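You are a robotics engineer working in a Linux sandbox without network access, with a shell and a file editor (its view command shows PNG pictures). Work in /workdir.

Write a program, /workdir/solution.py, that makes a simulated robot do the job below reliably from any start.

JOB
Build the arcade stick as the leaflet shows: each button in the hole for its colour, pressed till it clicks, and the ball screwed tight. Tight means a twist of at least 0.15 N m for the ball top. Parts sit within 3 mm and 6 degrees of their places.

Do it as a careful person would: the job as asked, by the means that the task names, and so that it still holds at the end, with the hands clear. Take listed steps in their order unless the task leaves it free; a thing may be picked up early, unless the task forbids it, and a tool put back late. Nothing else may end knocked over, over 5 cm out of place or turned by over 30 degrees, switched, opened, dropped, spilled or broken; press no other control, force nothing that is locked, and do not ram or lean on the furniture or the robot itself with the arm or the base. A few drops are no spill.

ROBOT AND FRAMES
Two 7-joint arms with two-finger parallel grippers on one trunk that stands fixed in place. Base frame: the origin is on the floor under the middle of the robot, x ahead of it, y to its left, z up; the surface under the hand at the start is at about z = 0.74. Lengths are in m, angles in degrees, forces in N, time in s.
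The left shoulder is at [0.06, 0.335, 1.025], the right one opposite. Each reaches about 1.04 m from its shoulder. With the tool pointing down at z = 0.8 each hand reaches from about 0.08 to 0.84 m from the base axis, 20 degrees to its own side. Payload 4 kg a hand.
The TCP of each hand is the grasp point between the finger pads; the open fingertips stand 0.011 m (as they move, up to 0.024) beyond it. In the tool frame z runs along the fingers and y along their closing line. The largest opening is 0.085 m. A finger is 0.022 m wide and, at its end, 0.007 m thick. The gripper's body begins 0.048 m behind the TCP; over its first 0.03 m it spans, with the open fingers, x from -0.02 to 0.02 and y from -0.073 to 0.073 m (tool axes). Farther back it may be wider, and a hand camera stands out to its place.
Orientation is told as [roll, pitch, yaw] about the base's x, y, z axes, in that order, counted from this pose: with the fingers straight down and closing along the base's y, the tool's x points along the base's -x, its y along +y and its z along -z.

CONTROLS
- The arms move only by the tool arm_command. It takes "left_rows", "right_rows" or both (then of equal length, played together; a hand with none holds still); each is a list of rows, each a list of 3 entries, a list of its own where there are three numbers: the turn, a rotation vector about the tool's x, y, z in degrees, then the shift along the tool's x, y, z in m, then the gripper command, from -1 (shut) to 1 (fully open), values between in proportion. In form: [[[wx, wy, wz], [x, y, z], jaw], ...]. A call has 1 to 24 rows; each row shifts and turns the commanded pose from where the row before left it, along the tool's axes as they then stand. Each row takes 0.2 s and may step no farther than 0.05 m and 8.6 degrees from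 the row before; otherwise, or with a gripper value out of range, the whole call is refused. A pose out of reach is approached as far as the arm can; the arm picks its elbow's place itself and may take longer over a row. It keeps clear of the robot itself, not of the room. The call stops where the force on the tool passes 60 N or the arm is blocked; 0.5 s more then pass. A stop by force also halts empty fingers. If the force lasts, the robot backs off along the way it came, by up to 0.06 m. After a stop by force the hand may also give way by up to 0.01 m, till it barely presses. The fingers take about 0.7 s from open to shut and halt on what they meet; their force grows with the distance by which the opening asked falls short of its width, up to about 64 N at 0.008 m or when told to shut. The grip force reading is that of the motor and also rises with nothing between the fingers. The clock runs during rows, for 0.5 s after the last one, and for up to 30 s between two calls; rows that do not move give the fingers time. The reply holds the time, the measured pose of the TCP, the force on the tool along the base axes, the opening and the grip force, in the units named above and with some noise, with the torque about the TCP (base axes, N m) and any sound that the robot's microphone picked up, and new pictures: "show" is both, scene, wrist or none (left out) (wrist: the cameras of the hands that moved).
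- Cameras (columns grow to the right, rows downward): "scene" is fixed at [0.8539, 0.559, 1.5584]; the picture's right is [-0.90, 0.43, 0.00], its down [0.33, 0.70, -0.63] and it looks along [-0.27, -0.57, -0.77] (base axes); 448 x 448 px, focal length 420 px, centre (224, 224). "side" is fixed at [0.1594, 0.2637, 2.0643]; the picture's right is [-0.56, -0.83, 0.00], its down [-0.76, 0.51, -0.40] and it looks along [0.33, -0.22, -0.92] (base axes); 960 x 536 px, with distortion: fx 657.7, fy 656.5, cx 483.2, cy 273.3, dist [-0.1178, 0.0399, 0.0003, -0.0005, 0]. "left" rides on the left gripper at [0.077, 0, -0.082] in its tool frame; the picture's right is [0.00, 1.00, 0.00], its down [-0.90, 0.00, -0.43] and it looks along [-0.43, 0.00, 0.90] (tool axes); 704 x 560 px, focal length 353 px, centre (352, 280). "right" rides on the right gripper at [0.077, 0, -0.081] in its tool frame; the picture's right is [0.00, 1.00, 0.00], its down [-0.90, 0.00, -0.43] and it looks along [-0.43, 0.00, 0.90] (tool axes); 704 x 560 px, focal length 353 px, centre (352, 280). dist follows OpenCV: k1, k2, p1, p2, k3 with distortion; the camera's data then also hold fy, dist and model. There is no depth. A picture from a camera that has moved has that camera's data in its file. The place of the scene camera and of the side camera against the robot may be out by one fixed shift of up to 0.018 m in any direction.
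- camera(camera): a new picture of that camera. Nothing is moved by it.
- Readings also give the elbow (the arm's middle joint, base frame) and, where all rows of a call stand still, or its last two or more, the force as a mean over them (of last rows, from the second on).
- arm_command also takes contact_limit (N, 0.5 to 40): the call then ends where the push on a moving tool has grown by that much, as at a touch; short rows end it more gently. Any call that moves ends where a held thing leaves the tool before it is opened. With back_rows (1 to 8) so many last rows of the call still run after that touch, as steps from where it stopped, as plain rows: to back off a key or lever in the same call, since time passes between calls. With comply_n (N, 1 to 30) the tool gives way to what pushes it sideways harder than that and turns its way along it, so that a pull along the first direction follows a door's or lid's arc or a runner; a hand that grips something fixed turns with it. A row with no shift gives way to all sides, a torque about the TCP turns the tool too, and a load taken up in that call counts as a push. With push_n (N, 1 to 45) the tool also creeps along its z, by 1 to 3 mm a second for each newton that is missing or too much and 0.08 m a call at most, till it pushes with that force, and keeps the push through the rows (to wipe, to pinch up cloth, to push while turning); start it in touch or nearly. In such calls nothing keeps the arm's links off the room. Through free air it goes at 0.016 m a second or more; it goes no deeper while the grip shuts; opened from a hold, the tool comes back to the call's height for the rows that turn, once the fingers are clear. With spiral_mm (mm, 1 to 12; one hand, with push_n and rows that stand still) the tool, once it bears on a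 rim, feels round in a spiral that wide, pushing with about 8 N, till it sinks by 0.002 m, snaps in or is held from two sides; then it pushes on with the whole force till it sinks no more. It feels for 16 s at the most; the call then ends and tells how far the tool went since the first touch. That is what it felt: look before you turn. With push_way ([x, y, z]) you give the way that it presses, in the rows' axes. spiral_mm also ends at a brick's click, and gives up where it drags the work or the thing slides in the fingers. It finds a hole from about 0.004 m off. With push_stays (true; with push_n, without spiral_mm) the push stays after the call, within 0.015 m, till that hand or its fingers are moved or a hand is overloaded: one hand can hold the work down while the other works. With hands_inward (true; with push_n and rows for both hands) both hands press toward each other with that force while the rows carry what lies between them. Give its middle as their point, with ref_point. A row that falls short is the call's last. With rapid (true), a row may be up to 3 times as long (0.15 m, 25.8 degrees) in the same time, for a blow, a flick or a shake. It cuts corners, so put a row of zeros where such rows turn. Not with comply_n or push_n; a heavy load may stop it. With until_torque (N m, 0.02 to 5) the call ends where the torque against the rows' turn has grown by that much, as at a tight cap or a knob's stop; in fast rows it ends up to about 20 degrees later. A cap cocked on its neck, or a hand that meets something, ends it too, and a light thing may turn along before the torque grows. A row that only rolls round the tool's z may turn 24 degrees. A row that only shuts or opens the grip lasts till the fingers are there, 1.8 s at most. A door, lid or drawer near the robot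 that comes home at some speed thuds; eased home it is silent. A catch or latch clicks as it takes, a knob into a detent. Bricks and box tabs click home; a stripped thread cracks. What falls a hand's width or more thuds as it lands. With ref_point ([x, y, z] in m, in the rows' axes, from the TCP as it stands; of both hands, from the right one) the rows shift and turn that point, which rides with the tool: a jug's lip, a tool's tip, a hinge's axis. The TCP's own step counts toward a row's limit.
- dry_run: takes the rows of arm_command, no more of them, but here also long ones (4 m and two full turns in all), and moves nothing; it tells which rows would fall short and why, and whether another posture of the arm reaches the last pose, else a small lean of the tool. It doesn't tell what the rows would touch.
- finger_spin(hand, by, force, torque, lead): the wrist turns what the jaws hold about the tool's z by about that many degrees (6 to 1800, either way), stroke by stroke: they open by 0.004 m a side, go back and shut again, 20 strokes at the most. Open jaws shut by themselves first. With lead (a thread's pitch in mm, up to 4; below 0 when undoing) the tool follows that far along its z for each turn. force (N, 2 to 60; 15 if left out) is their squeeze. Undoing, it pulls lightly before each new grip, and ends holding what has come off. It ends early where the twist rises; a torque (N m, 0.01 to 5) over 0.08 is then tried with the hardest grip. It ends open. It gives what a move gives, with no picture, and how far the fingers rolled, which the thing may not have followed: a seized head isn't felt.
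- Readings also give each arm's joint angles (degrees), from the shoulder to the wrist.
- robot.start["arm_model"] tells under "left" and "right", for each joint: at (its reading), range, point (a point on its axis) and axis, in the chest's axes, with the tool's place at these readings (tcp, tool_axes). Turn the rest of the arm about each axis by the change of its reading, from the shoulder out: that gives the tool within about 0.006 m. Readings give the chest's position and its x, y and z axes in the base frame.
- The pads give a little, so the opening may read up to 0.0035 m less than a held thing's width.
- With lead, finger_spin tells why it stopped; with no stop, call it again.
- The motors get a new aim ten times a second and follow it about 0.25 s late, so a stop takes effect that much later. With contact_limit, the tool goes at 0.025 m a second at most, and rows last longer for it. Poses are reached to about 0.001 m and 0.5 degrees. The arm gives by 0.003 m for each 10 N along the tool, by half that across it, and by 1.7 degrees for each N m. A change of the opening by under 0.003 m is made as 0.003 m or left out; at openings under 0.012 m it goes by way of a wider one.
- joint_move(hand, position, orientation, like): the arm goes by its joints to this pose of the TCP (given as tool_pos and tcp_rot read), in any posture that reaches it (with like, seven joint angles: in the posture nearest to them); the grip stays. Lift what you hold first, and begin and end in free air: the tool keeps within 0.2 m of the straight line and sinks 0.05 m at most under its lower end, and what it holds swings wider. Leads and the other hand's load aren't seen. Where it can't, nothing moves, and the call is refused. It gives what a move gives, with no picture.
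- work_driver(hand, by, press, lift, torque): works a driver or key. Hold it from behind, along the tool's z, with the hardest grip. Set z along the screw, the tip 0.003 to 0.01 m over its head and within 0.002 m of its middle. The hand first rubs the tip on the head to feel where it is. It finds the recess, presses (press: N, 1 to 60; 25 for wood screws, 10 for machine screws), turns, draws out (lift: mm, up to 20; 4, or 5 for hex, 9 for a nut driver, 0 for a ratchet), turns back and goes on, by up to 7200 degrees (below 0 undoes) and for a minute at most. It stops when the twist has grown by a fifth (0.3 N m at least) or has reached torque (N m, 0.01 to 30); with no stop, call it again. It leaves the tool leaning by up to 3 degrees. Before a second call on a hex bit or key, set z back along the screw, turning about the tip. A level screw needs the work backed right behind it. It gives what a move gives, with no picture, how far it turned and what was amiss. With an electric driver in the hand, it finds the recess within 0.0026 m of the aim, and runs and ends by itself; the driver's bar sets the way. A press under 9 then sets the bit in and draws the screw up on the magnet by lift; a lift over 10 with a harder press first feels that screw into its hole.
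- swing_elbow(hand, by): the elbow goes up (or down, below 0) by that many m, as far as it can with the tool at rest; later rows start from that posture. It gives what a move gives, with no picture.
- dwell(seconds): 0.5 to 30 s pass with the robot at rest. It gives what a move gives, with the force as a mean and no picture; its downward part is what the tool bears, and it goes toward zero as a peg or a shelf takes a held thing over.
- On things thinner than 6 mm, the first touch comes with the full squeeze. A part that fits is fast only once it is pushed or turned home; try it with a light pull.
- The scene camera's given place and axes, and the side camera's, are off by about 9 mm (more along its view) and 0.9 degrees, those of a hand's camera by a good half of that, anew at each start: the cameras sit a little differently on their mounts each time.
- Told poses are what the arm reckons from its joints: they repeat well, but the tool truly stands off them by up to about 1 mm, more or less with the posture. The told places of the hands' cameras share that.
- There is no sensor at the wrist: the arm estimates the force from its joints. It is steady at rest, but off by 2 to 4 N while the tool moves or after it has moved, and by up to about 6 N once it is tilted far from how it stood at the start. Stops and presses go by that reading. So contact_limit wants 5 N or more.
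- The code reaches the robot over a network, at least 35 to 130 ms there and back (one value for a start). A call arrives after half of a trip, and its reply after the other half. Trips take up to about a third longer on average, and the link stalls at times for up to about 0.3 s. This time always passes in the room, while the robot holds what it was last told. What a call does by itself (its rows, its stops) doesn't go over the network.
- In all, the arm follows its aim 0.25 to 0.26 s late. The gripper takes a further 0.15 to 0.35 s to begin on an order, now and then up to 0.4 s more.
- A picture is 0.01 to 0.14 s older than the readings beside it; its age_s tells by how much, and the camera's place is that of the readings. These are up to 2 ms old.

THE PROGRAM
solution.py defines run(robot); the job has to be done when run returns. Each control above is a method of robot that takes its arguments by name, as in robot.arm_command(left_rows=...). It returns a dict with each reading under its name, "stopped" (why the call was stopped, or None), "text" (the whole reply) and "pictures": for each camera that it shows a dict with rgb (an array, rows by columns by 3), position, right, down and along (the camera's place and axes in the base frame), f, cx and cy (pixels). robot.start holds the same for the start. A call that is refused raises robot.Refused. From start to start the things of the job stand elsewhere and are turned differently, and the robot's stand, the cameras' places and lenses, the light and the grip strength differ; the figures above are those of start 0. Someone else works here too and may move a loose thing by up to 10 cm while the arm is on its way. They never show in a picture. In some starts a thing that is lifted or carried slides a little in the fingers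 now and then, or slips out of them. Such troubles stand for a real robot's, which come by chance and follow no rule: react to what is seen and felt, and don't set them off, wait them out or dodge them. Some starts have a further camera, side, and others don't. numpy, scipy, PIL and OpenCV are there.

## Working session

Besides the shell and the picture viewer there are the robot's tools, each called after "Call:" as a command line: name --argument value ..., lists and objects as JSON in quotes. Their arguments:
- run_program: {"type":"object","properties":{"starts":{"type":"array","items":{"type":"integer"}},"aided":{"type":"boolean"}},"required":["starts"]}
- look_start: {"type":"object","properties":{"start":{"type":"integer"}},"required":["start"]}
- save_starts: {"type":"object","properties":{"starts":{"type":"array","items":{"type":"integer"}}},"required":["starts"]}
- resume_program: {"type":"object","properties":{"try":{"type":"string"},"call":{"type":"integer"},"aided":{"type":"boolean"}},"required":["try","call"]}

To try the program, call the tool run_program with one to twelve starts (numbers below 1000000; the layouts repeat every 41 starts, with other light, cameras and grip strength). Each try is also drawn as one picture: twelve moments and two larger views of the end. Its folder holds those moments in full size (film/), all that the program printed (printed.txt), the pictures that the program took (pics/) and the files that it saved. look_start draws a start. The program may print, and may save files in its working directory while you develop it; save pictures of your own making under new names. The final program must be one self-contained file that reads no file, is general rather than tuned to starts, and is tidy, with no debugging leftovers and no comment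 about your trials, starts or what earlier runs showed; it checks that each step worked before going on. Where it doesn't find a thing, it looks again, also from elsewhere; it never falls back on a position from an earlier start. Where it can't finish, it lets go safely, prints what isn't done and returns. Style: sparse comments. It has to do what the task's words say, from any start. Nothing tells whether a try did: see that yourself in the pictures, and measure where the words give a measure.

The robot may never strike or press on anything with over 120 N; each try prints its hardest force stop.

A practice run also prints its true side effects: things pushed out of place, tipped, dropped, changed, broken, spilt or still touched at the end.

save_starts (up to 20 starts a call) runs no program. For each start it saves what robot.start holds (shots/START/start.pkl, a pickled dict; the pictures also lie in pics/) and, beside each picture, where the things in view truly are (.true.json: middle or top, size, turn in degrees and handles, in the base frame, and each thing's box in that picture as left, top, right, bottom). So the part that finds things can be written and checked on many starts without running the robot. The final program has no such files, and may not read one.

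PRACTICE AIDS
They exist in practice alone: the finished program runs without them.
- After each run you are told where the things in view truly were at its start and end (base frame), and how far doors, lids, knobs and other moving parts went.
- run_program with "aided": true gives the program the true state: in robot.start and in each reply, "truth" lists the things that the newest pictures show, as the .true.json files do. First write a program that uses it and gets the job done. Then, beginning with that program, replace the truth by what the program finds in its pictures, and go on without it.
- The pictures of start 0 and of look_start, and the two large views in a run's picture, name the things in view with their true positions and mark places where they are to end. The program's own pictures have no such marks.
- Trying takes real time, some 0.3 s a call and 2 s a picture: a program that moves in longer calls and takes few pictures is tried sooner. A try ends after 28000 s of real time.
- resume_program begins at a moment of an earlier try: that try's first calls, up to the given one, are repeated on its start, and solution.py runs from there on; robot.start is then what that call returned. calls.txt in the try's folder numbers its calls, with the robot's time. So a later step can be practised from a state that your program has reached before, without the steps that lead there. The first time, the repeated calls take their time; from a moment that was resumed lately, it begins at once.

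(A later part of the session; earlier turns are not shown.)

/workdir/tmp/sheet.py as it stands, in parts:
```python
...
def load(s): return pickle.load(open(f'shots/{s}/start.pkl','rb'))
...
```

```bash
cd /workdir && cat src/e_job.py
```

```text
Step = namedtuple('Step', 'kind colour hole hand')
STEPS = ([Step(SMALL, 'white', 8, 'left'), Step(SMALL, 'orange', 9, 'left')]
         + [Step(BIG, colour, hole, 'right') for hole, colour in
            enumerate(('blue', 'yellow', 'green', 'red', 'green', 'red', 'blue', 'yellow'))]
         + [Step(SLEEVE, 'black', None, 'left'), Step(WASHER, 'black', None, 'left'), Step(BALL, 'red', None, 'left')])

# Where a hand looks, ahead and out to its own side: for its tray, and over the whole table.
TRAY_LOOKOUTS = ((0.63, 0.28), (0.6, 0.19), (0.62, 0.4), (0.75, 0.3))
TABLE_LOOKOUTS = ((0.72, 0.22), (0.5, 0.35), (0.42, 0.2), (0.45, -0.08), (0.7, -0.08))

# The way in, from where the part is last looked at: its foot's height over the panel and its offset ahead
# (mm), and its tilt. The washer fits the loose sleeve closely, so its near side is hooked over the rim first.
INTO_HOLE = ((8, 0, 0), (5, 0, 0), (3, 0, 0), (1.2, 0, 0))
ONTO_SHAFT = ((44, 0, 0), (41, 0, 0), (39, 0, 0), (37.2, 0, 0))
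OVER_SLEEVE = ((44, -1, 15), (33, -1, 15), (30, -2.4, 15), (27.4, -2.4, 15), (27.4, 0.6, 15), (26, 0.5, 9),
               (25, 0.3, 4), (23.5, 0, 0))
APPROACHES = {BIG: INTO_HOLE, SMALL: INTO_HOLE, SLEEVE: ONTO_SHAFT, WASHER: OVER_SLEEVE, BALL: ONTO_SHAFT}
RETRY_SHIFTS = np.array([(0, 0, 0), (-0.7, 0, 0), (0.7, 0, 0), (-0.2, 0.8, 0), (-0.2, -0.8, 0), (-1.3, 0, 0)]) / 1000


def named(step):
    return f'{step.colour} {step.kind.name}' + (f' in hole {step.hole + 1}' if step.hole is not None else '')


def among(point, places):
    return any(norm(point[:2] - place[:2]) < 0.015 for place in places)


class Job:
    def __init__(self, robot):
        self.arms = {name: Arm(robot, name) for name in ('left', 'right')}
        self.arm = self.arms['right']
        self.case = None
        self.done, self.before = [], {}
        self.held = self.grasp = None
        self.begin_step()

    def begin_step(self):
        self.placed = self.fallen = self.overhung = False
        self.last_place, self.decoys, self.failed, self.spots = None, [], [], {}

    def seat(self, step, above=0.0):
        place = SHAFT if step.hole is None else HOLES[step.hole]
        return self.case.at(place) + UP * (step.kind.seat + step.kind.foot + above)

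    def fitted(self):
        """The shaft, then the parts that are in place."""
        return [(POST, Pose(self.case.at(SHAFT), np.eye(3)))] + [
            (step.kind, Pose(self.seat(step), np.eye(3))) for step in self.done]

    def filled(self):
        return [step.hole for step in self.done]

    # The case

    def take_up(self, hand):
        if self.arm.name != hand:
            self.arm.park()
            self.arm = self.arms[hand]
        if self.case is None:
            self.find_case()
        if not self.arm.mount.any():
            self.calibrate()
        if hand not in self.before:
            self.before[hand] = list(self.overviews())

    def find_case(self):
        arm = self.arm
        for x, y in ((0.65, 0.05), (0.62, -0.05), (0.62, 0.15), (0.75, 0.05), (0.52, 0.05)):
            arm.travel(arm.vantage(np.array([x, y, PANEL_Z]), 0.25, 35))
            view = arm.look('case')
            case, share = fit_case(view, search_case(view), self.filled(), view.hidden())
            note('case', case.p, heading(case.R[:, 0]), share)  #DEV
            if share > 0.55:
                self.case = levelled(case)
                return
        raise Trouble('the case was not found')

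    def calibrate(self):
        arm, views = self.arm, []
        arm.opening = OPEN
        for x, y, height, twist in ((0, 0.05, 0.2, 20), (-0.05, 0, 0.14, 75), (0, 0, 0.15, 135), (0, -0.05, 0.13, 25)):
            arm.travel(arm.vantage(self.case.p + (x, y, 0), height, twist))
            views.append(arm.look('calib'))
        mount, case, share = calibrate(views, levelled(self.case), self.filled(), self.fitted())
        if share < 0.75:
            self.case = None
            raise Trouble('the panel could not be measured')
        offset = Pose(finger_offset(views), np.eye(3))
        arm.mount, arm.offset, arm.aim, self.case = mount, offset, arm.aim.then(offset), case
        note('calib', case.p, heading(case.R[:, 0]), share, mount[:3] * 1000, np.degrees(mount[3:]), offset.p * 1000, DEV['fingers'])  #DEV

    def track_case(self, view, part):
        case, share = fit_case(view, self.case, self.filled(), view.hidden(self.fitted() + [part]))
        note('  track', (case.p - self.case.p) * 1000, share)  #DEV
        if share < 0.5:
            self.case = None
            raise Trouble('the case is not where it was')
        self.case = case

    # Finding parts

    def sight(self, view, point=None):
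        """A view with the mask of what hides a loose part, the case too where the part is beside it."""
        hidden = view.hidden(self.fitted()[1:])
        if point is not None and not over(self.case, point):
            view.cover(hidden, self.case.at(grid(*[(-half, half) for half in CASE_HALF], (TABLE_Z - PANEL_Z, 0))), 1)
        return view, hidden

    def standing_parts(self, view):
        """The parts that stand in the trays, with no two in one place."""
        parts = []
        sought = {step[:2] for step in STEPS[len(self.done):] if step.hand == self.arm.name or self.fallen}
        found = [part for kind, colour in sought for part in spot(*self.sight(view), kind, colour, self.case)]
        for part in sorted(found, key=lambda part: -part.score):
            if all(norm(part.pose.p[:2] - other.pose.p[:2]) > 0.022 for other in parts):
                parts.append(part)
        note('  seen', ' '.join('%s/%s(%.3f,%.3f)%.2f' % (p.kind.name[:3], p.colour[:3], *p.pose.p[:2], p.score) for p in parts))  #DEV
        return parts

    def survey(self, step):
        """Looks over the tray. Gives, picture by picture, the wanted parts' poses, all parts seen and close views."""
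        arm = self.arm
        for x, y in TRAY_LOOKOUTS:
            arm.travel(arm.vantage(np.array([x, arm.side * y, TRAY_Z]), 0.19, 20))
            parts = self.standing_parts(arm.look('survey'))
            wanted = [part.pose for part in parts if part[:2] == step[:2] and not among(part.pose.p, self.decoys)]
            yield wanted, parts, []

    def overviews(self):
        arm = self.arm
        arm.opening = OPEN
        for x, y in TABLE_LOOKOUTS:
            arm.travel(arm.vantage(np.array([x, arm.side * y, TABLE_Z]), 0.28, 20))
            yield arm.look('overview')

    def search(self, step):
        """Like the survey, for a part that may lie in any way: where it was last, then where the table has changed."""
        tried = list(self.decoys)
        if self.last_place is not None and not among(self.last_place, tried):
            yield self.inspect(step, self.last_place)
        for view, before in zip(self.overviews(), self.before[self.arm.name]):
            places = newcomers(*self.sight(view), before, step.colour, self.case)
            note('  fresh', *places, DEV['weights'])  #DEV
            for place in places:
                if not among(place, tried):
                    tried.append(place)
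                    yield self.inspect(step, place)

    def inspect(self, step, point):
        arm, sights = self.arm, []
        for pose in filter(arm.reaches, (arm.vantage(point, 0.13, twist, 0.03) for twist in (20, 90, 160))):
            arm.travel(pose)
            sights.append(self.sight(arm.look('inspect'), point))
        poses = examine(sights, step.kind, step.colour, self.case, point)
        note('  examined', [(p.p.round(4), round(lean(p.R[:, 2])), round(heading(p.R[:, 2]))) for p in poses], max([s for _, s in DEV['fits']], default=0))  #DEV
        if poses or not sights:
            self.last_place = poses[0].p if poses else point
        return poses, self.standing_parts(sights[0][0]) if poses else [], [view for view, _ in sights]

    def bare_spot(self):
        """The place on the table near the robot that shows the fewest edges."""
        arm = self.arm
        arm.travel(arm.vantage(np.array([0.42, 0.25 * arm.side, TABLE_Z]), 0.24, 90))
        view = arm.look('bare')
        edges = np.maximum(view.clutter, view.hidden())
        disc = np.vstack([radius * ring(48) for radius in np.arange(0.002, 0.06, 0.002)])
        spots = [spot for spot in grid((0.38, 0.41, 0.44), arm.side * np.arange(0.1, 0.37, 0.03), [TABLE_Z])
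                 if not over(self.case, spot, 0.07)]
        return min(spots, key=lambda spot: edges[view.pixels(view.project(spot + disc))].mean()
                   + 0.01 * abs(spot[1]))

    def doubts(self, grasp, views):
        """A cost for grasps like those that failed, for fingertips that come down on a rim or a cable,
        and for a hand that does not slant in from the case's side where something is in the way overhead."""
        failures = sum(norm(grasp.tool.toward(tool) * (20, 20, 0, 1, 1, 1)) < 0.4 for tool in self.failed)
        if self.overhung:
            failures += 20 * max(0, 0.45 - grasp.tool.R[:2, 2] @ unit((grasp.part.p - self.case.p)[:2]))
        points = grasp.tool.at(gripper_points(grasp.width + SPARE))
        low = points[points[:, 2] < TRAY_Z + 0.007]
        clutter = np.min([view.clutter_at(low) for view in views], axis=0) if views else []
        return 25 * (failures + max(clutter, default=0))

    def plans(self, step, pose, parts, views):
        arm, kind = self.arm, step.kind
        others = [(part.kind, part.pose) for part in parts if norm(part.pose.p[:2] - pose.p[:2]) > 0.016]
        choices = [grasp._replace(cost=grasp.cost + self.doubts(grasp, views))
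                   for grasp in grasps(arm, kind, pose, others + self.fitted(), self.case)]
        if upright(pose):
            ways = placings(arm, kind, self.seat(step), self.fitted(), self.case)
            return [Plan(grasp.cost + ways[grasp.tilt][0], grasp, ways[grasp.tilt][1], None)
                    for grasp in choices if grasp.tilt in ways]
        if choices and arm not in self.spots:
            self.spots[arm] = self.bare_spot()
        return list(set_downs(arm, kind, choices, self.spots[arm], self.fitted(), self.case)) if choices else []

    def choose(self, step):
        self.arm.opening = OPEN
        looks = [self.survey(step), self.search(step)]
        for poses, parts, views in chain(*reversed(looks) if self.fallen else looks):
            plans = [plan for pose in poses for plan in self.plans(step, pose, parts, views)]
            if plans:
                return min(plans, key=lambda plan: plan.cost)
        self.decoys.clear()
        raise Trouble('it was not found within reach')

    # Handling

    def close_look(self, step, pose):
        """Finds the part again from over it. Gives the sight too, unless the part is hidden in it."""
        view, hidden = sight = self.sight(self.arm.look('pre'), pose.p)
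        note('  hidden', float(hidden[view.pixels(view.project(pose.at(step.kind.rims)))].mean()))  #DEV
        if hidden[view.pixels(view.project(pose.at(step.kind.rims)))].mean() > 0.2:
            return None, pose
        floor, shifts = floor_under(self.case, pose.p), grid(*[np.arange(-16, 17)] * 2)
        shift = shifts[outline_scores(view, step.kind, pose, shifts, floor).argmax()]
        guess = Pose(view.on_level(view.project(pose.p) + shift, pose.p[2]), pose.R)
        seen, score = likeness([sight], step.kind, guess, spread((3, 3, 0.05), (0.05,) * 3), (3, 2), floor)
        note('  near', (seen.p - pose.p) * 1000, score)  #DEV
        if score < 0.75:
            self.decoys.append(pose.p)
            raise Trouble('it is no longer where it was')
        return sight, seen

    def fetch(self, step, grasp):
        arm, kind = self.arm, step.kind
        self.failed.append(grasp.tool)
        arm.opening = grasp.width + SPARE
        back = grasp.tool.R[:, 2] / grasp.tool.R[2, 2] if self.overhung else UP
        arm.travel(grasp.tool.shifted(back * (CARRY_Z - grasp.tool.p[2])))
        far, part = self.close_look(step, grasp.part)
        if not arm.lower(grasp.tool.shifted(part.p - grasp.part.p + back * 0.03), 0.025, 12, back):
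            self.overhung = not self.overhung
            arm.rise(CARRY_Z, back)
            raise Trouble('the hand met something')
        near, part = self.close_look(step, part)
        self.last_place, self.decoys = part.p, []
        if far and near:
            # A glossy ball's outline tells its height worse than the surface under it does.
            sigma = spread((3, 3, 0.1 if kind is BALL else 3), (0.01,) * 3)
            part, _ = fit_part([far, near], kind, part, sigma, (4, 3, 2, 1.5), floor_under(self.case, part.p))
            note('  both', (part.p - grasp.part.p) * 1000, part.p, _)  #DEV
        if abs(part.p[2] - grasp.part.p[2]) > 0.0045:
            self.last_place, self.fallen = part.p, True
            raise Trouble('it does not lie as it seemed to')
        tool = grasp.tool.shifted(part.p - grasp.part.p)
        arm.move(tool.shifted(back * 0.027))
        if not arm.lower(tool, 0.005, 8, back) and arm.pose.p[2] > tool.p[2] + 0.0025:
            arm.rise(CARRY_Z, back)
            raise Trouble('the fingers met something')
        width = arm.close_on(grasp.width, grasp.width if kind is BALL else SQUEEZE, 1 if upright(part) else 5)
        note('  grip', arm.width * 1000, arm.reading('gripper_force'), arm.reading('wrist_force'))  #DEV
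        self.held, self.grasp = arm.pose.inverse().then(part), grasp._replace(tool=tool, width=width)
        if not self.holds_it():
            arm.grip(grasp.width + SPARE)
            self.held = None
        arm.move(arm.aim.shifted(back * 0.024), step=0.008)
        arm.rise(CARRY_Z, back)
        self.check_hold()
        self.failed.pop()
        self.last_place, self.overhung = None, False

    def holds_it(self):
        return abs(self.arm.width - self.grasp.width) < 0.0035

    def check_hold(self):
        if not self.holds_it():
            raise Trouble('it is not between the fingers')

    def put_down(self, tool):
        arm = self.arm
        arm.travel(at_carry_height(tool))
        arm.move(tool.shifted(UP * 0.025), step=0.025)
        arm.lower(tool.shifted(-UP * 0.002), 0.004, 6)
        self.last_place = arm.pose.then(self.held).p
        self.release()

    def release(self):
        self.arm.grip(self.grasp.width + 0.004)
        self.held = None
        self.arm.move(self.arm.aim.shifted(UP * 0.03), step=0.01)

    def let_go(self):
        """After a trouble: puts a held part back, or notes that it has left the fingers."""
        arm = self.arm
        if self.held is not None and self.holds_it():
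            self.put_down(self.grasp.tool)
        elif self.held is not None:
            self.held, self.fallen = None, True
        if arm.width > arm.opening + 0.002:
            arm.grip(arm.width + SPARE)

    def measure_held(self, view, kind, floor=-1.0):
        """Finds the part in the fingers; where it fits badly, it may have slid or turned in them."""
        sights, was = [(view, view.hidden(fingers=False))], view.tool.then(self.held)
        sigma = spread((0.15, 0.3, 2), (0.2, 2 if kind is not BALL else 0.01, 0.01))
        part, score = likeness(sights, kind, was, sigma, (4, 2, 1.5), floor)
        first = score  #DEV
        if score < 1.05:
            turns = [0] if kind is BALL else np.arange(-3, 4) / 8
            nudges = grid([0], [0], np.arange(-0.006, 0.0061, 0.0015), [0], turns, [0])
            guess = max((was.nudged(x) for x in nudges), key=lambda at: outline_scores(view, kind, at, [(0, 0)], floor))
            other, better = likeness(sights, kind, guess, sigma * (3, 1, 1, 1, 2, 1), (6, 4, 2, 1.5), floor)
            if better > score + 0.2:
                part, score = other, better
        change = was.inverse().then(part)  #DEV
        note('  held', change.p * 1000, Rotation.from_matrix(change.R).as_rotvec(degrees=True)[:2], first, score)  #DEV
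        self.held = view.tool.inverse().then(part)
        return part

    def holding(self, step, yaw, foot, ahead=0.0, tilt=0.0):
        """The tool's pose that has the held part over its place, its foot this high over the panel."""
        point = self.seat(step, foot - step.kind.seat) + ahead * attitude(yaw)[:, 0]
        return Pose(point, attitude(yaw, tilt)).then(self.held.inverse())

    def foot_height(self, kind):
        """How high the highest point of the held part's foot is over the panel."""
        foot = self.arm.pose.then(self.held).at(min(kind.stack[0, 0], 0.008) * ring(12) - kind.foot * UP)
        return foot[:, 2].max() - self.case.p[2]

    def sight_in(self, kind):
        view = self.arm.look('low')
        self.check_hold()
        self.track_case(view, (kind, self.measure_held(view, kind)))

    def feed(self, step, yaw, way, shift):
        """Leads the part in and lowers it as far as the fingers have room. The washer is given no push."""
        arm, kind = self.arm, step.kind
        for point in way:
            arm.move(self.holding(step, yaw, *point).shifted(shift), step=0.004)
            if kind is WASHER and arm.pose.p[2] > arm.aim.p[2] + 0.0011:
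                note('  rests at', way.index(point), (arm.pose.p - arm.aim.p) * 1000)  #DEV
                return False
        depth = room(kind, self.holding(step, yaw, way[0][0]), self.fitted(), self.case)
        goal = self.holding(step, yaw, max(way[0][0] - depth, kind.seat + 0.002)).shifted(shift)
        for _ in range(1 if kind in (SLEEVE, WASHER) else 2):
            free = arm.lower(goal, 0.003, 7)
            self.check_hold()
            note('  lowered', free, self.foot_height(kind) * 1000, arm.force)  #DEV
            if free or self.foot_height(kind) < kind.caught:
                break
        else:
            if kind is WASHER:
                return False
            arm.feel_down(8, 5 if kind is BALL else 3)
        view = arm.look('in')
        self.check_hold()
        part = self.measure_held(view, kind, self.case.p[2] if kind in BUTTONS else -1.0)
        note('  in', 'lowest', max(way[0][0] - depth, kind.seat + 0.002) * 1000, 'foot', self.foot_height(kind) * 1000, arm.force, (part.p - self.seat(step))[:2] * 1000)  #DEV
        return self.foot_height(kind) < kind.caught and norm((part.p - self.seat(step))[:2]) < 0.003

    def insert(self, step, yaw):
        arm, kind = self.arm, step.kind
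        start, *way = [(foot / 1000, ahead / 1000, tilt) for foot, ahead, tilt in APPROACHES[kind]]
        arm.travel(at_carry_height(self.holding(step, yaw, *start)))
        self.sight_in(kind)
        for shift in RETRY_SHIFTS[:6 if kind is WASHER else 3]:
            arm.move(self.holding(step, yaw, *start), step=0.015)
            self.sight_in(kind)
            if self.feed(step, yaw, way, attitude(yaw) @ shift):
                return
            arm.move(arm.aim.shifted(UP * (start[0] - self.foot_height(kind))), step=0.005)
        raise Trouble('it did not go in')

    def bring(self, step):
        """Takes the part to its place; a fallen one is first stood up."""
        for _ in range(5):
            plan = self.choose(step)
            note('  plan', plan.cost, 'tilt', plan.grasp.tilt, 'yaw', heading(-plan.grasp.tool.R[:, 0]), 'w', plan.grasp.width * 1000, plan.yaw if plan.set_down is None else (plan.set_down.p, round(lean(plan.set_down.R @ plan.grasp.tool.R.T @ plan.grasp.part.R[:, 2])), round(lean(-plan.set_down.R[:, 2]))))  #DEV
            self.fetch(step, plan.grasp)
            self.arm.sounds.clear()
            if plan.set_down is None:
                return self.insert(step, plan.yaw)
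            self.fallen = True
            self.put_down(plan.set_down)
        raise Trouble('it could not be stood up')

    def height_over_seat(self, step):
        """Looks at the part in its place, from other sides if need be; it has to be there."""
        arm, kind = self.arm, step.kind
        for twist in (None, 30, 110):
            if twist or norm(arm.pose.p - self.seat(step)) > 0.1:
                arm.travel(arm.vantage(self.seat(step), 0.1, twist or 70))
            view = arm.look('placed')
            self.track_case(view, (kind, Pose(self.seat(step), np.eye(3))))
            part, score = likeness([(view, view.hidden())], kind, Pose(self.seat(step, 0.001), np.eye(3)),
                                   spread((0.3, 0.3, 3), (3, 3, 0.01)), (8, 4, 2, 1.5), self.case.p[2] + 0.0005)
            height = part.p[2] - self.seat(step)[2]
            note('  placed', (part.p - self.seat(step)) * 1000, lean(part.R[:, 2]), score, arm.sounds)  #DEV
            least, highest = (0.75, 0.0025) if step.colour == 'black' else (1.15, 0.008)
            if score > least and height < highest:
                return height
        self.placed, self.fallen = False, True
        raise Trouble('it is not seen in its place')

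    def press(self, step):
        """Pushes the button down with the shut fingers till it clicks."""
        arm, cap = self.arm, self.seat(step) + UP * step.kind.top
        for tilt in TILTS:
            R = attitude(arm.yaws(cap)[0], tilt) @ DOWNWARD
            tool = Pose(cap - R @ (0.009 if tilt else 0, 0, tip_reach(0)), R)
            if arm.reaches(tool.shifted(UP * 0.045)):
                break
        arm.opening = 0.0
        arm.move(tool.shifted(UP * 0.04))
        self.height_over_seat(step)
        arm.move(tool.shifted(UP * 0.04), tool.shifted(UP * 0.015), step=0.015)
        arm.lower(tool.shifted(-UP * 0.004), 0.003, 6)
        rest = arm.force
        log = []  #DEV
        for _ in range(12):
            push = arm.force - rest
            if arm.heard('snap') or push[2] > 48:
                break
            arm.attempt(arm.aim.shifted(push * (0.0002, 0.0002, 0) - UP * 0.005), step=0.003)
            log.append((arm.force - rest).round().astype(int).tolist() + [round(float(arm.pose.p[2] - tool.p[2]) * 1000, 1)])  #DEV
        note('  press', tilt, log, arm.sounds)  #DEV
        arm.move(tool.shifted(UP * 0.04), step=0.01)
        if not arm.heard('snap') and self.height_over_seat(step) > 0.0005:
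            raise Trouble('it did not click')

    def screw(self, step):
        """Turns the ball about the shaft stroke by stroke; the tool leans only as far as the reach needs."""
        arm, centre = self.arm, self.seat(step, 0.002)
        bearing = arm.bearing(centre)

        def around(turns):
            return [Pose(centre - R @ (0, 0, tip_reach(BALL.width) - 0.008), R) for R in turns]

        for tilt in TILTS:
            half = 52.5 if tilt < 10 else 37.5
            stroke = [attitude(bearing + yaw, tilt) @ attitude(arm.side * (half + 22)) @ DOWNWARD
                      for yaw in np.arange(half, -half - 1, -7.5)]
            if all(arm.reaches(pose) for pose in around(stroke)):
                break
        note('  strokes', len(stroke), tilt)  #DEV
        arm.grip(BALL.width + 3 * SPARE)
        arm.travel(around(stroke)[0].shifted(UP * 0.04))
        halts = 0
        for _ in range(45):
            arm.move(*around(arm.turns_to(stroke[0])))
            arm.trim()
            arm.grip(0.0)
            self.check_hold()
            start = arm.pose
            free = arm.attempt(*[pose.shifted(-0.001 * UP) for pose in around(stroke[1:])], until_torque=0.3)
            self.check_hold()
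            turned = abs(heading(arm.pose.then(start.inverse()).R[:, 0]))
            note('  stroke', free, turned, arm.reading('wrist_torque'), arm.force, arm.reading('gripper_force'), (pivot(start, arm.pose, centre[2]) - centre) * 1000, arm.sounds)  #DEV
            if free:
                centre = (centre + pivot(start, arm.pose, centre[2])) / 2
            arm.grip(BALL.width + SPARE)
            # The torque reading is noisy, so only a row of early halts means tight.
            halts = halts + 1 if turned < 32 else 0
            if halts == 5:
                arm.move(arm.aim.shifted(UP * 0.03), step=0.01)
                return
        raise Trouble('it did not come tight')

    def carry_out(self, step):
        note('STEP', named(step), 't', self.arm.reply['clock'], 'call', DEV['calls'], 'look', DEV['looks'] + 1)  #DEV
        DEV['step'] = step  #DEV
        if self.placed:
            self.height_over_seat(step)
        else:
            self.bring(step)
            self.placed, self.held = True, None
            if step.kind is not BALL:
                self.release()
        if step.kind in BUTTONS:
            return self.press(step)
        if step.kind is BALL:
            self.screw(step)
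        if self.height_over_seat(step) > 0.0025:
            raise Trouble('it stands too high')

    def complete(self, step):
        """Tries a step a few times, in the end with the other hand too."""
        self.begin_step()
        other = 'left' if step.hand == 'right' else 'right'
        for hand in [step.hand] * 7 + [other] * 2:
            try:
                self.let_go()
                self.take_up(hand)
                self.carry_out(step)
                self.done.append(step)
                return True
            except Trouble as trouble:
                note('TROUBLE', trouble)  #DEV
                print(f'The {named(step)}: {trouble}.')
        return False

    def finish(self):
        for _ in range(3):
            try:
                self.let_go()
                return self.arm.park()
            except Trouble as trouble:
                print(f'Drawing back: {trouble}.')


def run(robot):
    job = Job(robot)
    dev_resume(job)  #DEV
    for step in STEPS[len(job.done):]:
        if not job.complete(step):
            break
    job.finish()
    for step in STEPS[len(job.done):]:
        print(f'Not done: the {named(step)}.')
```

```bash
cd /workdir && cat src/d_plan.py
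```

```text
# A grasp holds the part's pose turned to match the tool. Its goal is the yaw at which the part goes
# into its place, or else the tool's pose that sets a fallen part down in a better way.
Grasp = namedtuple('Grasp', 'cost part tool width tilt')
Plan = namedtuple('Plan', 'cost grasp yaw set_down')
TILTS = range(0, 41, 4)
STEEP_TILTS = range(-56, 33, 4)


def holds(arm, kind, pose, most_askew):
    """Where the fingers can close on a part: a cost for closing askew or on its ends, the yaw, the part's pose,
    the point between the pads and the part's width there."""
    axis, yaws = pose.R[:, 2], arm.yaws(pose.p)
    if abs(axis[2]) > 0.98:
        return [(0, yaw, Pose(pose.p, attitude(yaw, lean(axis))), pose.p, kind.width) for yaw in yaws]
    found = []
    for angle in range(0, 360, 10):
        yaw, period = heading(axis) + angle, 90 if abs(axis[2]) < 0.25 else 180
        askew = min(angle % period, -angle % period)
        if abs((yaw - yaws.mean() + 180) % 360 - 180) <= 90 and askew <= most_askew:
            closing = attitude(yaw)[:, 1]
            for point in (pose.p, pose.p - 0.005 * axis):
                span = (pose.at(kind.rims) - point) @ closing
                cost = 0.1 * askew ** 1.7 + 6 * abs(closing @ axis)
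                found.append((cost, yaw, pose, point + closing * (span.min() + span.max()) / 2, np.ptp(span)))
    return found


def grasps(arm, kind, pose, others, case, most_askew=40):
    """All ways to take a part with the fingers clear of its neighbours, at most touching what it lies on."""
    support = case.p[2] if over(case, pose.p) else min(pose.p[2] - kind.depth(pose.R), TRAY_Z)
    lowest = support - (0.002 if kind is WASHER else 0.0005)
    for askew, yaw, part, point, width in holds(arm, kind, pose, most_askew):
        shut, apart = gripper_points(width), gripper_points(width + SPARE)
        for tilt in TILTS if upright(pose) else STEEP_TILTS:
            tool = gripping(point, yaw, tilt, width, kind.bite)
            lift = max(0, lowest - tool.at(shut)[:, 2].min())
            tool = tool.shifted(UP * lift)
            across, _, along = tool.local(pose.p)
            bite = min(tip_reach(width) - along, 0.012 - abs(across))
            if bite < 0.0005 or not arm.reaches(at_carry_height(tool)):
                continue
            clear = np.maximum(*gaps(tool.at(apart), others, case)).min()
            if clear > lowest - support - 0.0005:
                twist = arm.side * (yaw - arm.bearing(pose.p)) % 360
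                cost = 3000 * max(0, 0.004 - clear) + 1500 * max(0, 0.004 - bite) + 0.01 * twist + 0.12 * abs(tilt)
                if kind is WASHER and lift:
                    # Only the pads' corners reach down to a washer that lies flat.
                    cost += 2 * abs(tilt - 32)
                yield Grasp(cost + askew, part, tool, width, tilt)


def room(kind, tool, fitted, case):
    """How far the tool can go down from this pose, with room to let go."""
    points = tool.at(np.vstack([gripper_points(kind.width + extra) for extra in (0, 0.004)]))
    sideways, upward = gaps(points, [part for part in fitted if kind in BUTTONS or part[0] in BUTTONS], case)
    return upward[sideways < 0.001].min(initial=1.0) - 0.001


def placings(arm, kind, seat, fitted, case):
    """For each tilt of the tool that reaches the seat, the cost and yaw of the best way there."""
    best = {}
    for tilt in TILTS:
        for k, yaw in enumerate(arm.yaws(seat)[:22]):
            tool = gripping(seat, yaw, tilt, kind.width, kind.bite)
            if arm.reaches(at_carry_height(tool)):
                short = -room(kind, tool, fitted, case) if kind in BUTTONS else 0
                option = 80000 * max(0, short - 0.006) ** 2 + 0.05 * k, yaw
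                best[tilt] = min(best.get(tilt, option), option)
    return best


def set_downs(arm, kind, choices, spot, fitted, case, look_ahead=True):
    """Plans that stand a fallen part up on a bare spot, or else lay it there so that the next grasp can."""
    turns = [attitude(yaw, tilt) @ DOWNWARD for yaw in arm.yaws(spot)[::3] for tilt in STEEP_TILTS]
    tools = [Pose(spot + UP * 0.02 - 0.02 * R[:, 2], R) for R in turns]
    turns = np.array([tool.R for tool in tools if arm.reaches(at_carry_height(tool))
                      and np.maximum(*gaps(tool.at(gripper_points(0.05)), fitted, case)).min() > 0.01])
    headings, onward = np.arange(0, 360, 20), np.full(18, 100.0)
    for k, yaw in enumerate(headings if look_ahead else ()):
        R = attitude(yaw, -kind.leans[1])
        second = grasps(arm, kind, Pose(spot + UP * kind.depth(R), R), fitted, case, 0)
        onward[k] = min([100] + [plan.cost for plan in set_downs(arm, kind, second, spot, fitted, case, False)])
    for grasp in choices if len(turns) else ():
        held = grasp.tool.inverse().then(grasp.part)
        x, y, z = (turns @ held.R[:, 2]).T
        leans = np.degrees(np.arctan2(np.hypot(x, y), z))
        part, fingers = ((turns[:, 2] @ (points - held.p).T).min(1)
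                         for points in (held.at(kind.rims), gripper_points(grasp.width + 0.004)))
        laid = 30 + 0.3 * abs(leans - 85) + np.interp(np.degrees(np.arctan2(y, x)), headings, onward, period=360)
        costs = np.select([leans < 500 * kind.width + 5, abs(leans - 85) < 20, leans > 170],
                          [0.8 * leans, laid, 150], np.inf)
        costs += 4000 * np.maximum(0, part - fingers + 0.001) + 16 * (1 + turns[:, 2, 2])
        k = costs.argmin()
        if np.isfinite(costs[k]):
            tool = Pose(spot - UP * min(part[k], fingers[k] - 0.001) - turns[k] @ held.p, turns[k])
            yield Plan(grasp.cost + costs[k], grasp, None, tool)
```

```bash
cd /workdir && sed -n 78,135p runs/043_start30809/calls.txt | paste - - - ; ls runs/043_start30809/pics | sed -n 30,60p | paste - - - - - -; sed -n 68,86p runs/044_start30809/my_calls.txt | cut -c1-420
```

```text
78 88.0 s arm_command	79 89.0 s arm_command	80 89.9 s arm_command
81 90.9 s arm_command	82 92.9 s arm_command	83 94.4 s arm_command
84 97.5 s arm_command	85 99.2 s arm_command	86 99.3 s camera
87 101.4 s arm_command	88 102.4 s arm_command	89 102.5 s camera
90 106.0 s arm_command	91 107.0 s arm_command	92 107.1 s camera
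93 108.0 s arm_command	94 109.8 s arm_command	95 111.2 s arm_command
96 112.5 s arm_command	97 113.9 s arm_command	98 116.1 s arm_command
99 117.1 s arm_command	100 117.1 s camera	101 118.5 s arm_command
102 119.4 s arm_command	103 119.5 s camera	104 120.5 s arm_command
105 121.3 s arm_command	106 122.0 s arm_command	107 123.4 s arm_command
108 124.7 s arm_command	109 130.8 s arm_command	110 131.8 s arm_command
111 131.8 s camera	112 133.0 s arm_command	113 134.4 s arm_command
114 135.4 s arm_command	115 136.9 s arm_command	116 138.0 s arm_command
117 140.2 s arm_command	118 141.4 s arm_command	119 143.4 s arm_command
120 145.0 s arm_command	121 146.3 s arm_command	122 148.2 s arm_command
123 149.4 s arm_command	124 150.4 s arm_command	125 150.4 s camera
126 152.6 s arm_command	127 153.5 s arm_command	128 153.6 s camera
129 157.3 s arm_command	130 158.3 s arm_command	131 158.4 s camera
132 159.9 s arm_command	133 161.3 s arm_command	134 162.2 s arm_command
135 162.3 s camera		
053_left.png	057_left.json	057_left.png	061_left.json	061_left.png	071_left.json
071_left.png	074_left.json	074_left.png	081_left.json	081_left.png	087_left.json
087_left.png	103_left.json	103_left.png	106_left.json	106_left.png	110_left.json
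110_left.png	119_left.json	119_left.png	123_left.json	123_left.png	133_left.json
133_left.png	149_left.json	149_left.png	152_left.json	152_left.png	156_left.json
156_left.png					
85 101.2 l [0.6193, 0.2789, 0.9331] [-0.1, -0.1, 14.7] e [ 0.15  0.24 -0.81] F [0.2, -0.5, 0.4] [0.15, 0.0, -0.04] w 0.0851 0.0 [2.5, 39.4, -4.8, 70.8, 3.1, 69.8, 158.0] [0.327, 0.3239, 1.3498] []
87 103.4 l [0.7108, 0.2674, 0.8823] [-0.1, -8.1, 13.9] e [-0.4  -0.12 -0.53] F [1.1, -0.4, 0.2] [-0.03, 0.18, -0.15] w 0.0344 0.1 [4.9, 49.4, -3.9, 61.3, 6.5, 61.9, 156.2] [0.3789, 0.308, 1.2989] []
88 104.4 l [0.7107, 0.2674, 0.8825] [-0.1, -8.1, 13.9] e [-0.5  -0.12 -0.33] F [1.1, -0.4, 0.0] [-0.02, 0.17, -0.16] w 0.0344 0.0 [4.9, 49.4, -3.9, 61.3, 6.5, 61.9, 156.2] [0.378, 0.308, 1.299] []
90 108.1 l [0.7114, 0.2672, 0.8117] [-0.1, -8.0, 13.9] e [ 0.38 -0.56 -0.55] F [-0.2, -0.2, 1.3] [0.15, -0.01, 0.06] w 0.0344 0.1 [4.8, 54.0, -4.1, 65.5, 7.6, 53.2, 155.0] [0.4, 0.3071, 1.2722] []
91 109.1 l [0.7114, 0.2672, 0.8124] [-0.1, -8.1, 13.9] e [ 0.38 -0.56  0.15] F [-0.3, 0.0, 1.4] [0.13, -0.02, 0.06] w 0.0344 0.0 [4.8, 54.0, -4.1, 65.5, 7.6, 53.2, 155.0] [0.399, 0.307, 1.2729] []
93 110.1 l [0.7102, 0.2678, 0.8114] [-0.1, -8.1, 13.9] e [0.17 0.18 0.17] F [0.2, 0.1, 1.6] [0.09, 0.06, -0.03] w 0.0344 0.0 [4.7, 53.9, -4.1, 66.0, 7.6, 52.9, 155.0] [0.399, 0.307, 1.2729] []
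94 111.9 l [0.7103, 0.2679, 0.7833] [-0.1, -8.0, 13.9] e [ 0.3   0.29 -0.87] F [-0.7, -0.4, 1.3] [0.05, -0.1, -0.03] w 0.0344 0.1 [5.4, 56.0, -2.6, 66.9, 6.4, 49.7, 155.6] [0.4081, 0.302, 1.2599] []
95 113.1 l [0.7103, 0.2678, 0.7843] [-0.1, -8.0, 13.9] e [0.3  0.19 0.13] F [-0.6, 0.3, 1.5] [-0.02, -0.08, -0.07] w 0.0268 21.6 [5.4, 55.9, -2.6, 66.9, 6.3, 49.8, 155.6] [0.4069, 0.302, 1.2612] []
96 114.5 l [0.71, 0.2677, 0.8081] [-0.1, -8.0, 13.9] e [ 0.05  0.1  -0.09] F [-1.6, -0.4, -0.3] [0.13, -0.25, -0.2] w 0.0268 21.7 [5.2, 54.1, -3.0, 66.1, 6.5, 52.5, 155.7] [0.4001, 0.3039, 1.272] []
97 115.8 l [0.7098, 0.2674, 0.8831] [-0.1, -8.0, 13.9] e [-0.17 -0.21  0.28] F [-1.1, -0.3, 0.4] [0.13, -0.19, -0.16] w 0.0268 21.9 [4.8, 49.2, -4.2, 61.5, 6.7, 62.0, 156.1] [0.378, 0.309, 1.3] []
98 118.2 l [0.689, -0.0271, 0.882] [0.0, -7.7, -9.9] e [ 0.09 -0.47 -0.8 ] F [0.5, -2.0, 0.1] [0.28, 0.13, -0.04] w 0.0209 0.1 [28.5, 62.5, -8.6, 33.8, 10.8, 77.0, 156.2] [0.3899, 0.157, 1.2199] ['stopped in row 8 (left hand): the held thing left the tool; the commanded pose is now the measured one']
99 121.2 l [0.6857, 0.2234, 1.0176] [-1.6, -4.8, 10.1] e [ 0.57 -0.19 -0.3 ] F [0.3, -0.8, 0.9] [0.04, 0.05, -0.05] w 0.0851 0.1 [6.2, 44.6, -9.2, 45.7, 6.8, 85.1, 157.2] [0.3541, 0.3031, 1.3251] []
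100 122.9 l [0.6857, 0.2235, 1.0176] [-1.6, -4.8, 10.1] e [ 0.57 -0.09 -0.3 ] F [0.2, -0.8, 0.7] [0.06, 0.04, -0.06] w 0.0851 0.1 [6.2, 44.6, -9.2, 45.7, 6.8, 85.0, 157.2] [0.3541, 0.3031, 1.3251] []
102 125.2 l [0.6314, -0.0348, 0.9323] [-1.4, -4.9, -11.9] e [-0.26  0.43  0.43] F [0.7, -0.4, 1.2] [0.16, 0.07, -0.08] w 0.0851 0.0 [28.6, 54.2, -12.4, 42.5, 10.9, 79.0, 154.8] [0.3609, 0.1723, 1.2719] []
103 126.2 l [0.6312, -0.035, 0.9321] [-1.6, -4.9, -11.9] e [-0.46  0.23  0.24] F [0.7, -1.0, 1.0] [0.27, 0.12, -0.06] w 0.0851 0.0 [28.5, 54.1, -12.5, 42.7, 10.8, 78.8, 154.8] [0.3618, 0.172, 1.272] []
105 128.7 l [0.6437, -0.0689, 0.9344] [-4.7, 0.1, 57.9] e [-0.16 -0.59  0.11] F [0.0, -0.9, 0.8] [0.06, 0.13, -0.16] w 0.0851 0.0 [34.0, 60.9, -1.6, 26.7, 1.5, 87.7, 87.4] [0.3679, 0.1291, 1.2289] []
106 129.7 l [0.6438, -0.0688, 0.9348] [-4.7, 0.1, 57.7] e [-0.06 -0.49  0.51] F [0.1, -1.3, 0.8] [0.11, 0.17, -0.16] w 0.0851 0.1 [33.9, 60.8, -1.6, 26.8, 1.5, 87.6, 87.6] [0.368, 0.1289, 1.23] []
108 132.2 l [0.6694, -0.0623, 0.9388] [-3.5, 9.7, 127.7] e [ 0.02 -0.37  0.94] F [-0.7, -1.0, 1.5] [0.02, -0.07, -0.23] w 0.0851 0.0 [35.4, 57.5, 10.4, 33.9, -9.3, 78.8, 22.4] [0.353, 0.1281, 1.2499] []
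109 133.2 l [0.6695, -0.062, 0.9383] [-3.5, 9.6, 127.6] e [ 0.12 -0.07  0.45] F [-1.0, -0.4, 2.2] [0.0, -0.13, -0.18] w 0.0851 0.0 [35.4, 57.6, 10.4, 33.8, -9.2, 78.8, 22.5] [0.3531, 0.1279, 1.2491] []
```

```bash
cd /workdir && cat src/c_arm.py; grep -n "class Trouble" -A4 src/a_core.py
```

```text
class Arm:
    """One arm with its gripper and camera. Poses are those of the fingers as the camera sees them."""

    def __init__(self, robot, name):
        self.robot, self.name = robot, name
        self.side = 1 if name == 'left' else -1
        self.shoulder = np.array([0.06, 0.335 * self.side, 1.025])
        self.mount, self.offset = np.zeros(6), Pose(np.zeros(3), np.eye(3))
        self.reply, self.sounds = robot.start, []
        self.opening, self.drawn_in, self.pushed = OPEN, False, False
        self.aim = self.pose

    def reading(self, what):
        return self.reply[f'{self.name}_{what}']

    @property
    def pose(self):
        R = Rotation.from_euler('xyz', self.reading('tcp_rot'), degrees=True).as_matrix() @ DOWNWARD
        return Pose(np.array(self.reading('tool_pos')), R).then(self.offset)

    @property
    def width(self):
        return self.reading('width')

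    @property
    def force(self):
        return np.array(self.reading('wrist_force'))

    def call(self, control, **arguments):
        try:
            self.reply = control(**arguments)
        except self.robot.Refused as refusal:
            self.aim = self.pose
            raise Trouble(f'a call was refused: {refusal}')
        self.sounds += re.findall(r'heard:([^\n]*)', self.reply['text'])
        dev_reply(self)  #DEV

    def heard(self, sound):
        return any(sound in text for text in self.sounds)

    def bearing(self, point):
        return heading(point - self.shoulder)

    def yaws(self, point):
        """Yaws that keep the last joint within its range; the first has the camera on the robot's side."""
        return self.bearing(point) + self.side * np.arange(20, 171, 5)

    def stretch(self, pose):
        return norm(pose.at((0, 0, -WRIST)) - self.shoulder)

    def reaches(self, pose):
        """The wrist is within reach and off the wall, the hand off the parked one, and it hardly leans inward."""
        return (0.3 < self.stretch(pose) < REACH
                and self.side * pose.at((0, 0, -WRIST))[1] < max(0.38, self.side * pose.p[1] + 0.01)
                and norm((pose.at((0.05, 0, 0)) - PARKS[-self.side])[:2]) > 0.18
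                and pose.R[:, 2] @ attitude(self.bearing(pose.p))[:, 0] > -0.35)

    def rows_to(self, pose, step):
        """Rows count in tenths of a millimetre and hundredths of a degree; each makes up for the one before."""
        start, end = (each.then(self.offset.inverse()) for each in (self.aim, pose))
        spin = start.toward(end)[3:]
        n = max(1, math.ceil(norm(end.p - start.p) / step), math.ceil(math.degrees(norm(spin)) / 8.3))
        at, rows = start, []
        for share in np.arange(1, n + 1) / n:
            gap = at.toward(Pose(start.p + share * (end.p - start.p), start.R @ turn(share * spin)))
            shift, degrees = gap[:3].round(4), np.degrees(gap[3:]).round(2)
            at = at.nudged(np.concatenate([shift, np.radians(degrees)]))
            rows.append([degrees.tolist(), shift.tolist(), 2 * self.opening / OPEN - 1])
        self.aim = at.then(self.offset)
        return rows

    def turns_to(self, R):
        spin = Rotation.from_matrix(self.aim.R.T @ R).as_rotvec()
        n = max(1, math.ceil(math.degrees(norm(spin)) / 8))
        return [self.aim.R @ turn(spin * k / n) for k in range(1, n + 1)]

    def attempt(self, *poses, step=0.04, **options):
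        """Goes through the poses; tells whether nothing stopped the arm."""
        rows = [row for pose in poses for row in self.rows_to(pose, step)]
        for k in range(0, len(rows), 24):
            self.call(self.robot.arm_command, **{f'{self.name}_rows': rows[k:k + 24]}, **options)
            if self.reply['stopped']:
                self.aim = self.pose
                return False
        return True

    def lower(self, pose, step, limit, back=UP):
        """Goes straight down to the pose; tells whether it got there without a touch."""
        free = self.attempt(pose, step=step, contact_limit=limit)
        if not free:
            self.aim = pose.shifted(back * (self.pose.p[2] - pose.p[2]))
        return free

    def feel_down(self, force, spiral):
        """Pushes down and feels round for the way in."""
        rest = self.force
        self.attempt(self.aim, self.aim, push_n=force, spiral_mm=spiral, push_way=(-UP @ self.aim.R).tolist())
        if norm((self.force - rest)[:2]) > 6:
            self.attempt(*[self.aim] * 6, comply_n=3)
        self.aim, self.pushed = self.pose, True

    def move(self, *poses, step=0.04):
        """Goes through free air, where it shows how far a push has led the aim astray."""
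        for way in (poses, poses[-1:]):
            if not self.attempt(*way, step=step):
                raise Trouble(f'the {self.name} arm was stopped: {self.reply["stopped"]}')
            slack, self.pushed = 0.0015 if self.pushed else 0.006, False
            if norm(self.pose.p - self.aim.p) < slack:
                return
            self.aim = self.pose
        raise Trouble(f'the {self.name} arm fell short')

    def rise(self, height, back=UP):
        """Straight up till the TCP is this high, and drawn in where that is out of reach."""
        if self.aim.p[2] < height - 0.002:
            way = [self.aim.shifted(back * min(0.03, height - self.aim.p[2]))]
            top = self.aim.shifted(back * (height - self.aim.p[2]))
            while self.stretch(top) > REACH:
                top = top.shifted(0.003 * unit((self.shoulder - top.p) * (1, 1, 0)))
            self.move(*way, top, step=0.025)

    def draw_in(self):
        """Swings the whole arm about its shoulder, from where it starts to well off the wall."""
        inward = 20 if self.side * self.reading('elbow')[1] > 0.41 else 5
        R = attitude(-self.side * max(0, inward + self.side * self.bearing(self.aim.p)))
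        self.drawn_in = True
        self.move(Pose(self.shoulder + R @ (self.aim.p - self.shoulder), R @ self.aim.R))

    def tuck_elbow(self):
        """Keeps the elbow over the line from shoulder to wrist, away from what hangs on the wall."""
        outward = self.side * unit(np.cross(UP, self.pose.at((0, 0, -WRIST)) - self.shoulder))
        for _ in range(3):
            if (self.reading('elbow') - self.shoulder) @ outward > 0.045:
                self.call(self.robot.swing_elbow, hand=self.name, by=0.15)

    def unwind(self):
        """Goes by the joints to the usual posture, if a joint has wound the other way round."""
        joints = self.reading('joint angles')
        if joints[1] < 0 or abs(joints[2]) > 90 or abs(joints[4]) > 110 or joints[6] < -60:
            self.rise(CARRY_Z + 0.09)
            self.call(self.robot.joint_move, hand=self.name, position=[0.48, 0.3 * self.side, 1.0],
                      orientation=[0, 0, 25 * self.side], like=POSTURE)
            self.aim = self.pose

    def travel(self, pose):
        """Goes there over everything, by way of a stop for the elbow where the arm ends up folded."""
        if not self.drawn_in:
            self.draw_in()
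        self.rise(min(CARRY_Z, pose.p[2]))
        self.tuck_elbow()
        self.unwind()
        start, end = ((self.side * heading(-each.R[:, 0]) + 90) % 360 for each in (self.aim, pose))
        if abs(end - start) > 150:
            self.move(Pose(np.array([0.5, 0.25 * self.side, 0.95]), attitude(90 * self.side) @ DOWNWARD))
            self.tuck_elbow()
        if norm((pose.p - self.shoulder)[:2]) < 0.47:
            self.move(self.aim.nudged(0.6 * self.aim.toward(pose)))
            self.tuck_elbow()
        self.move(pose)

    def trim(self):
        """Takes a share of the gap between aim and reading as an error of the reckoned aim."""
        self.aim = self.aim.nudged(0.3 * self.aim.toward(self.pose))

    def grip(self, opening):
        self.opening = min(max(opening, 0.0), OPEN)
        self.attempt(self.aim)

    def close_on(self, width, squeeze, tries):
        """Squeezes a thing of this width; one that lies askew turns and narrows. Gives the width to expect."""
        for _ in range(tries - 1):
            self.grip(width - squeeze)
            if self.width > width - 0.003:
                return width
            width = self.width
        self.grip(width - squeeze)
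        return width

    def look(self, tag=''):
        self.attempt(self.aim, self.aim)
        self.trim()
        reply = self.robot.camera(camera=self.name)
        dev_look(self, reply['pictures'][self.name], tag, reply.get('truth'))  #DEV
        return View(reply['pictures'][self.name], self.pose, self.width, self.mount)

    def vantage(self, point, height, twist, aside=0.01):
        """A pose from which the camera sees the point, leaning only as far as the reach needs."""
        bearing = self.bearing(point)
        for tilt in range(0, 50, 5):
            R = attitude(bearing, tilt) @ attitude(self.side * twist) @ DOWNWARD
            pose = Pose(point - R @ (-aside, 0, max(height, (CARRY_Z + 0.015 - point[2]) / -R[2, 2])), R)
            if self.stretch(pose) < REACH:
                break
        return pose

    def park(self):
        self.travel(Pose(np.array(PARKS[self.side]), attitude(40 * self.side) @ DOWNWARD))


def gripper_points(width):
    """Points on what may touch first: pads, backings, linkages, the body and the camera."""
    finger = [grid(np.linspace(*xs, 5), np.linspace(*ys, 3), zs[1] - np.array([0, 0.007, 0.015]))
              for xs, ys, zs in finger_boxes(width)[:2]]
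    tip = tip_reach(width)
    finger += [grid((-0.014, 0, 0.014), [width / 2 + 0.022], [tip - 0.036]),
               grid((-0.02, 0, 0.02), (0.045, 0.07), [tip - 0.06]),
               grid((-0.04, 0.04), (0.01, 0.04), (-0.08, -0.12)),
               grid((0.06, 0.08, 0.1), (0.008, 0.03, 0.05), [-0.07])]
    finger = np.vstack(finger)
    return np.vstack([finger, finger * (1, -1, 1)])


def gaps(points, parts, case):
    """Sideways and upward distance of each point from the case and from each cylinder of the parts."""
    sideways = [(abs(case.local(points)[:, :2]) - CASE_HALF).max(1)]
    upward = [points[:, 2] - case.p[2]]
    for kind, pose in parts:
        apart = np.linalg.norm(points[:, :2] - pose.p[:2], axis=1)
        for radius, _, top in kind.stack[:, :3]:
            sideways.append(apart - radius)
            upward.append(points[:, 2] - pose.p[2] - top)
    return np.array(sideways), np.array(upward)


def gripping(point, yaw, tilt, width, bite):
    """The tool's pose that has the point between its pads, toward their lower corner."""
    R = attitude(yaw, tilt) @ DOWNWARD
    return Pose(point - R @ (0.01 * math.sin(math.radians(tilt)), 0, tip_reach(width) - bite), R)


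def pivot(start, end, height):
    """The point at this height about which the tool has turned."""
    shift, R = end.then(start.inverse())
    return np.append(np.linalg.solve(np.eye(2) - R[:2, :2], shift[:2] + R[:2, 2] * height), height)


def at_carry_height(pose):
    return pose.shifted(UP * (CARRY_Z - pose.p[2]))


77:class Trouble(Exception):
78-    """A step did not work this time."""
79-
80-
81-def unit(v):
```

```bash
cd /workdir && python3 - <<'E'
import json,glob
from PIL import Image
d='runs/043_start30809/pics/'
ns=['106','110','119','123','133','149']
ims=[]
for n in ns:
    j=json.load(open(d+n+'_left.json')); print(n,{k:j[k] for k in j if k in('position','clock','time','age_s')})
    ims.append(Image.open(d+n+'_left.png').crop((192,170,512,430)).resize((480,390),Image.LANCZOS))
m=Image.new('RGB',(1440,780))
for k,i in enumerate(ims): m.paste(i,((k%3)*480,(k//3)*390))
m.save('tmp/m_short.png')
E
cat > tmp/probe.py <<'E'
def run(robot):
    s = robot.start
    print(s['text'][:1500])
E
```

```text
106 {'position': [0.6287, 0.2448, 0.9525], 'age_s': 0.02}
110 {'position': [0.6266, 0.2463, 0.8822], 'age_s': 0.046}
119 {'position': [0.6035, -0.0113, 0.9527], 'age_s': 0.045}
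123 {'position': [0.6014, -0.0126, 0.9085], 'age_s': 0.026}
133 {'position': [0.5959, -0.0103, 0.8957], 'age_s': 0.029}
149 {'position': [0.5453, 0.2595, 1.0148], 'age_s': 0.029}
```

View /workdir/tmp/m_short.png

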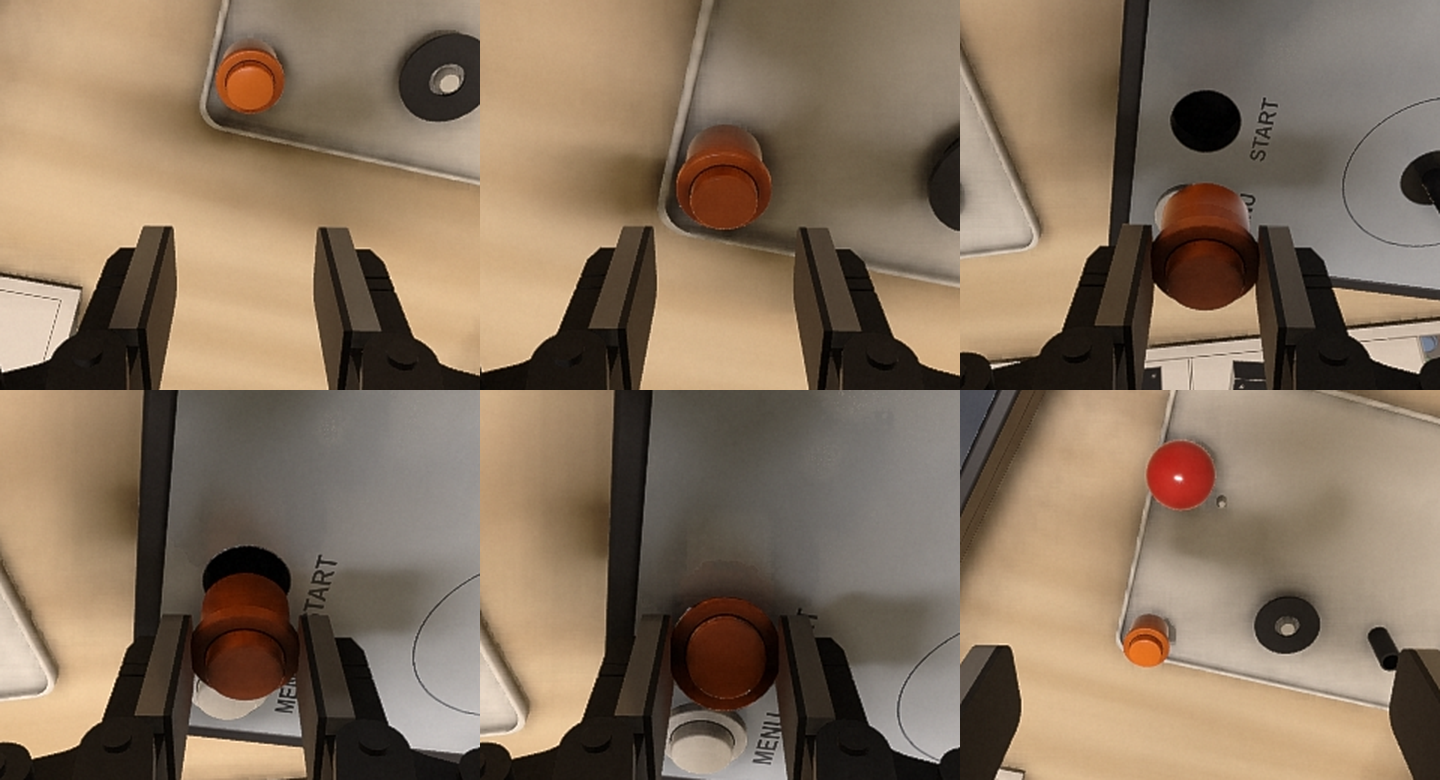

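```bash
cd /workdir && cat > tmp/probe.py <<'E'
def run(robot):
    print('\n'.join(l[:330] for l in robot.start['text'].split('\n') if not l.startswith(('right', 'chest'))))
E
cp tmp/probe.py solution.py
```

```text
(no output)
```

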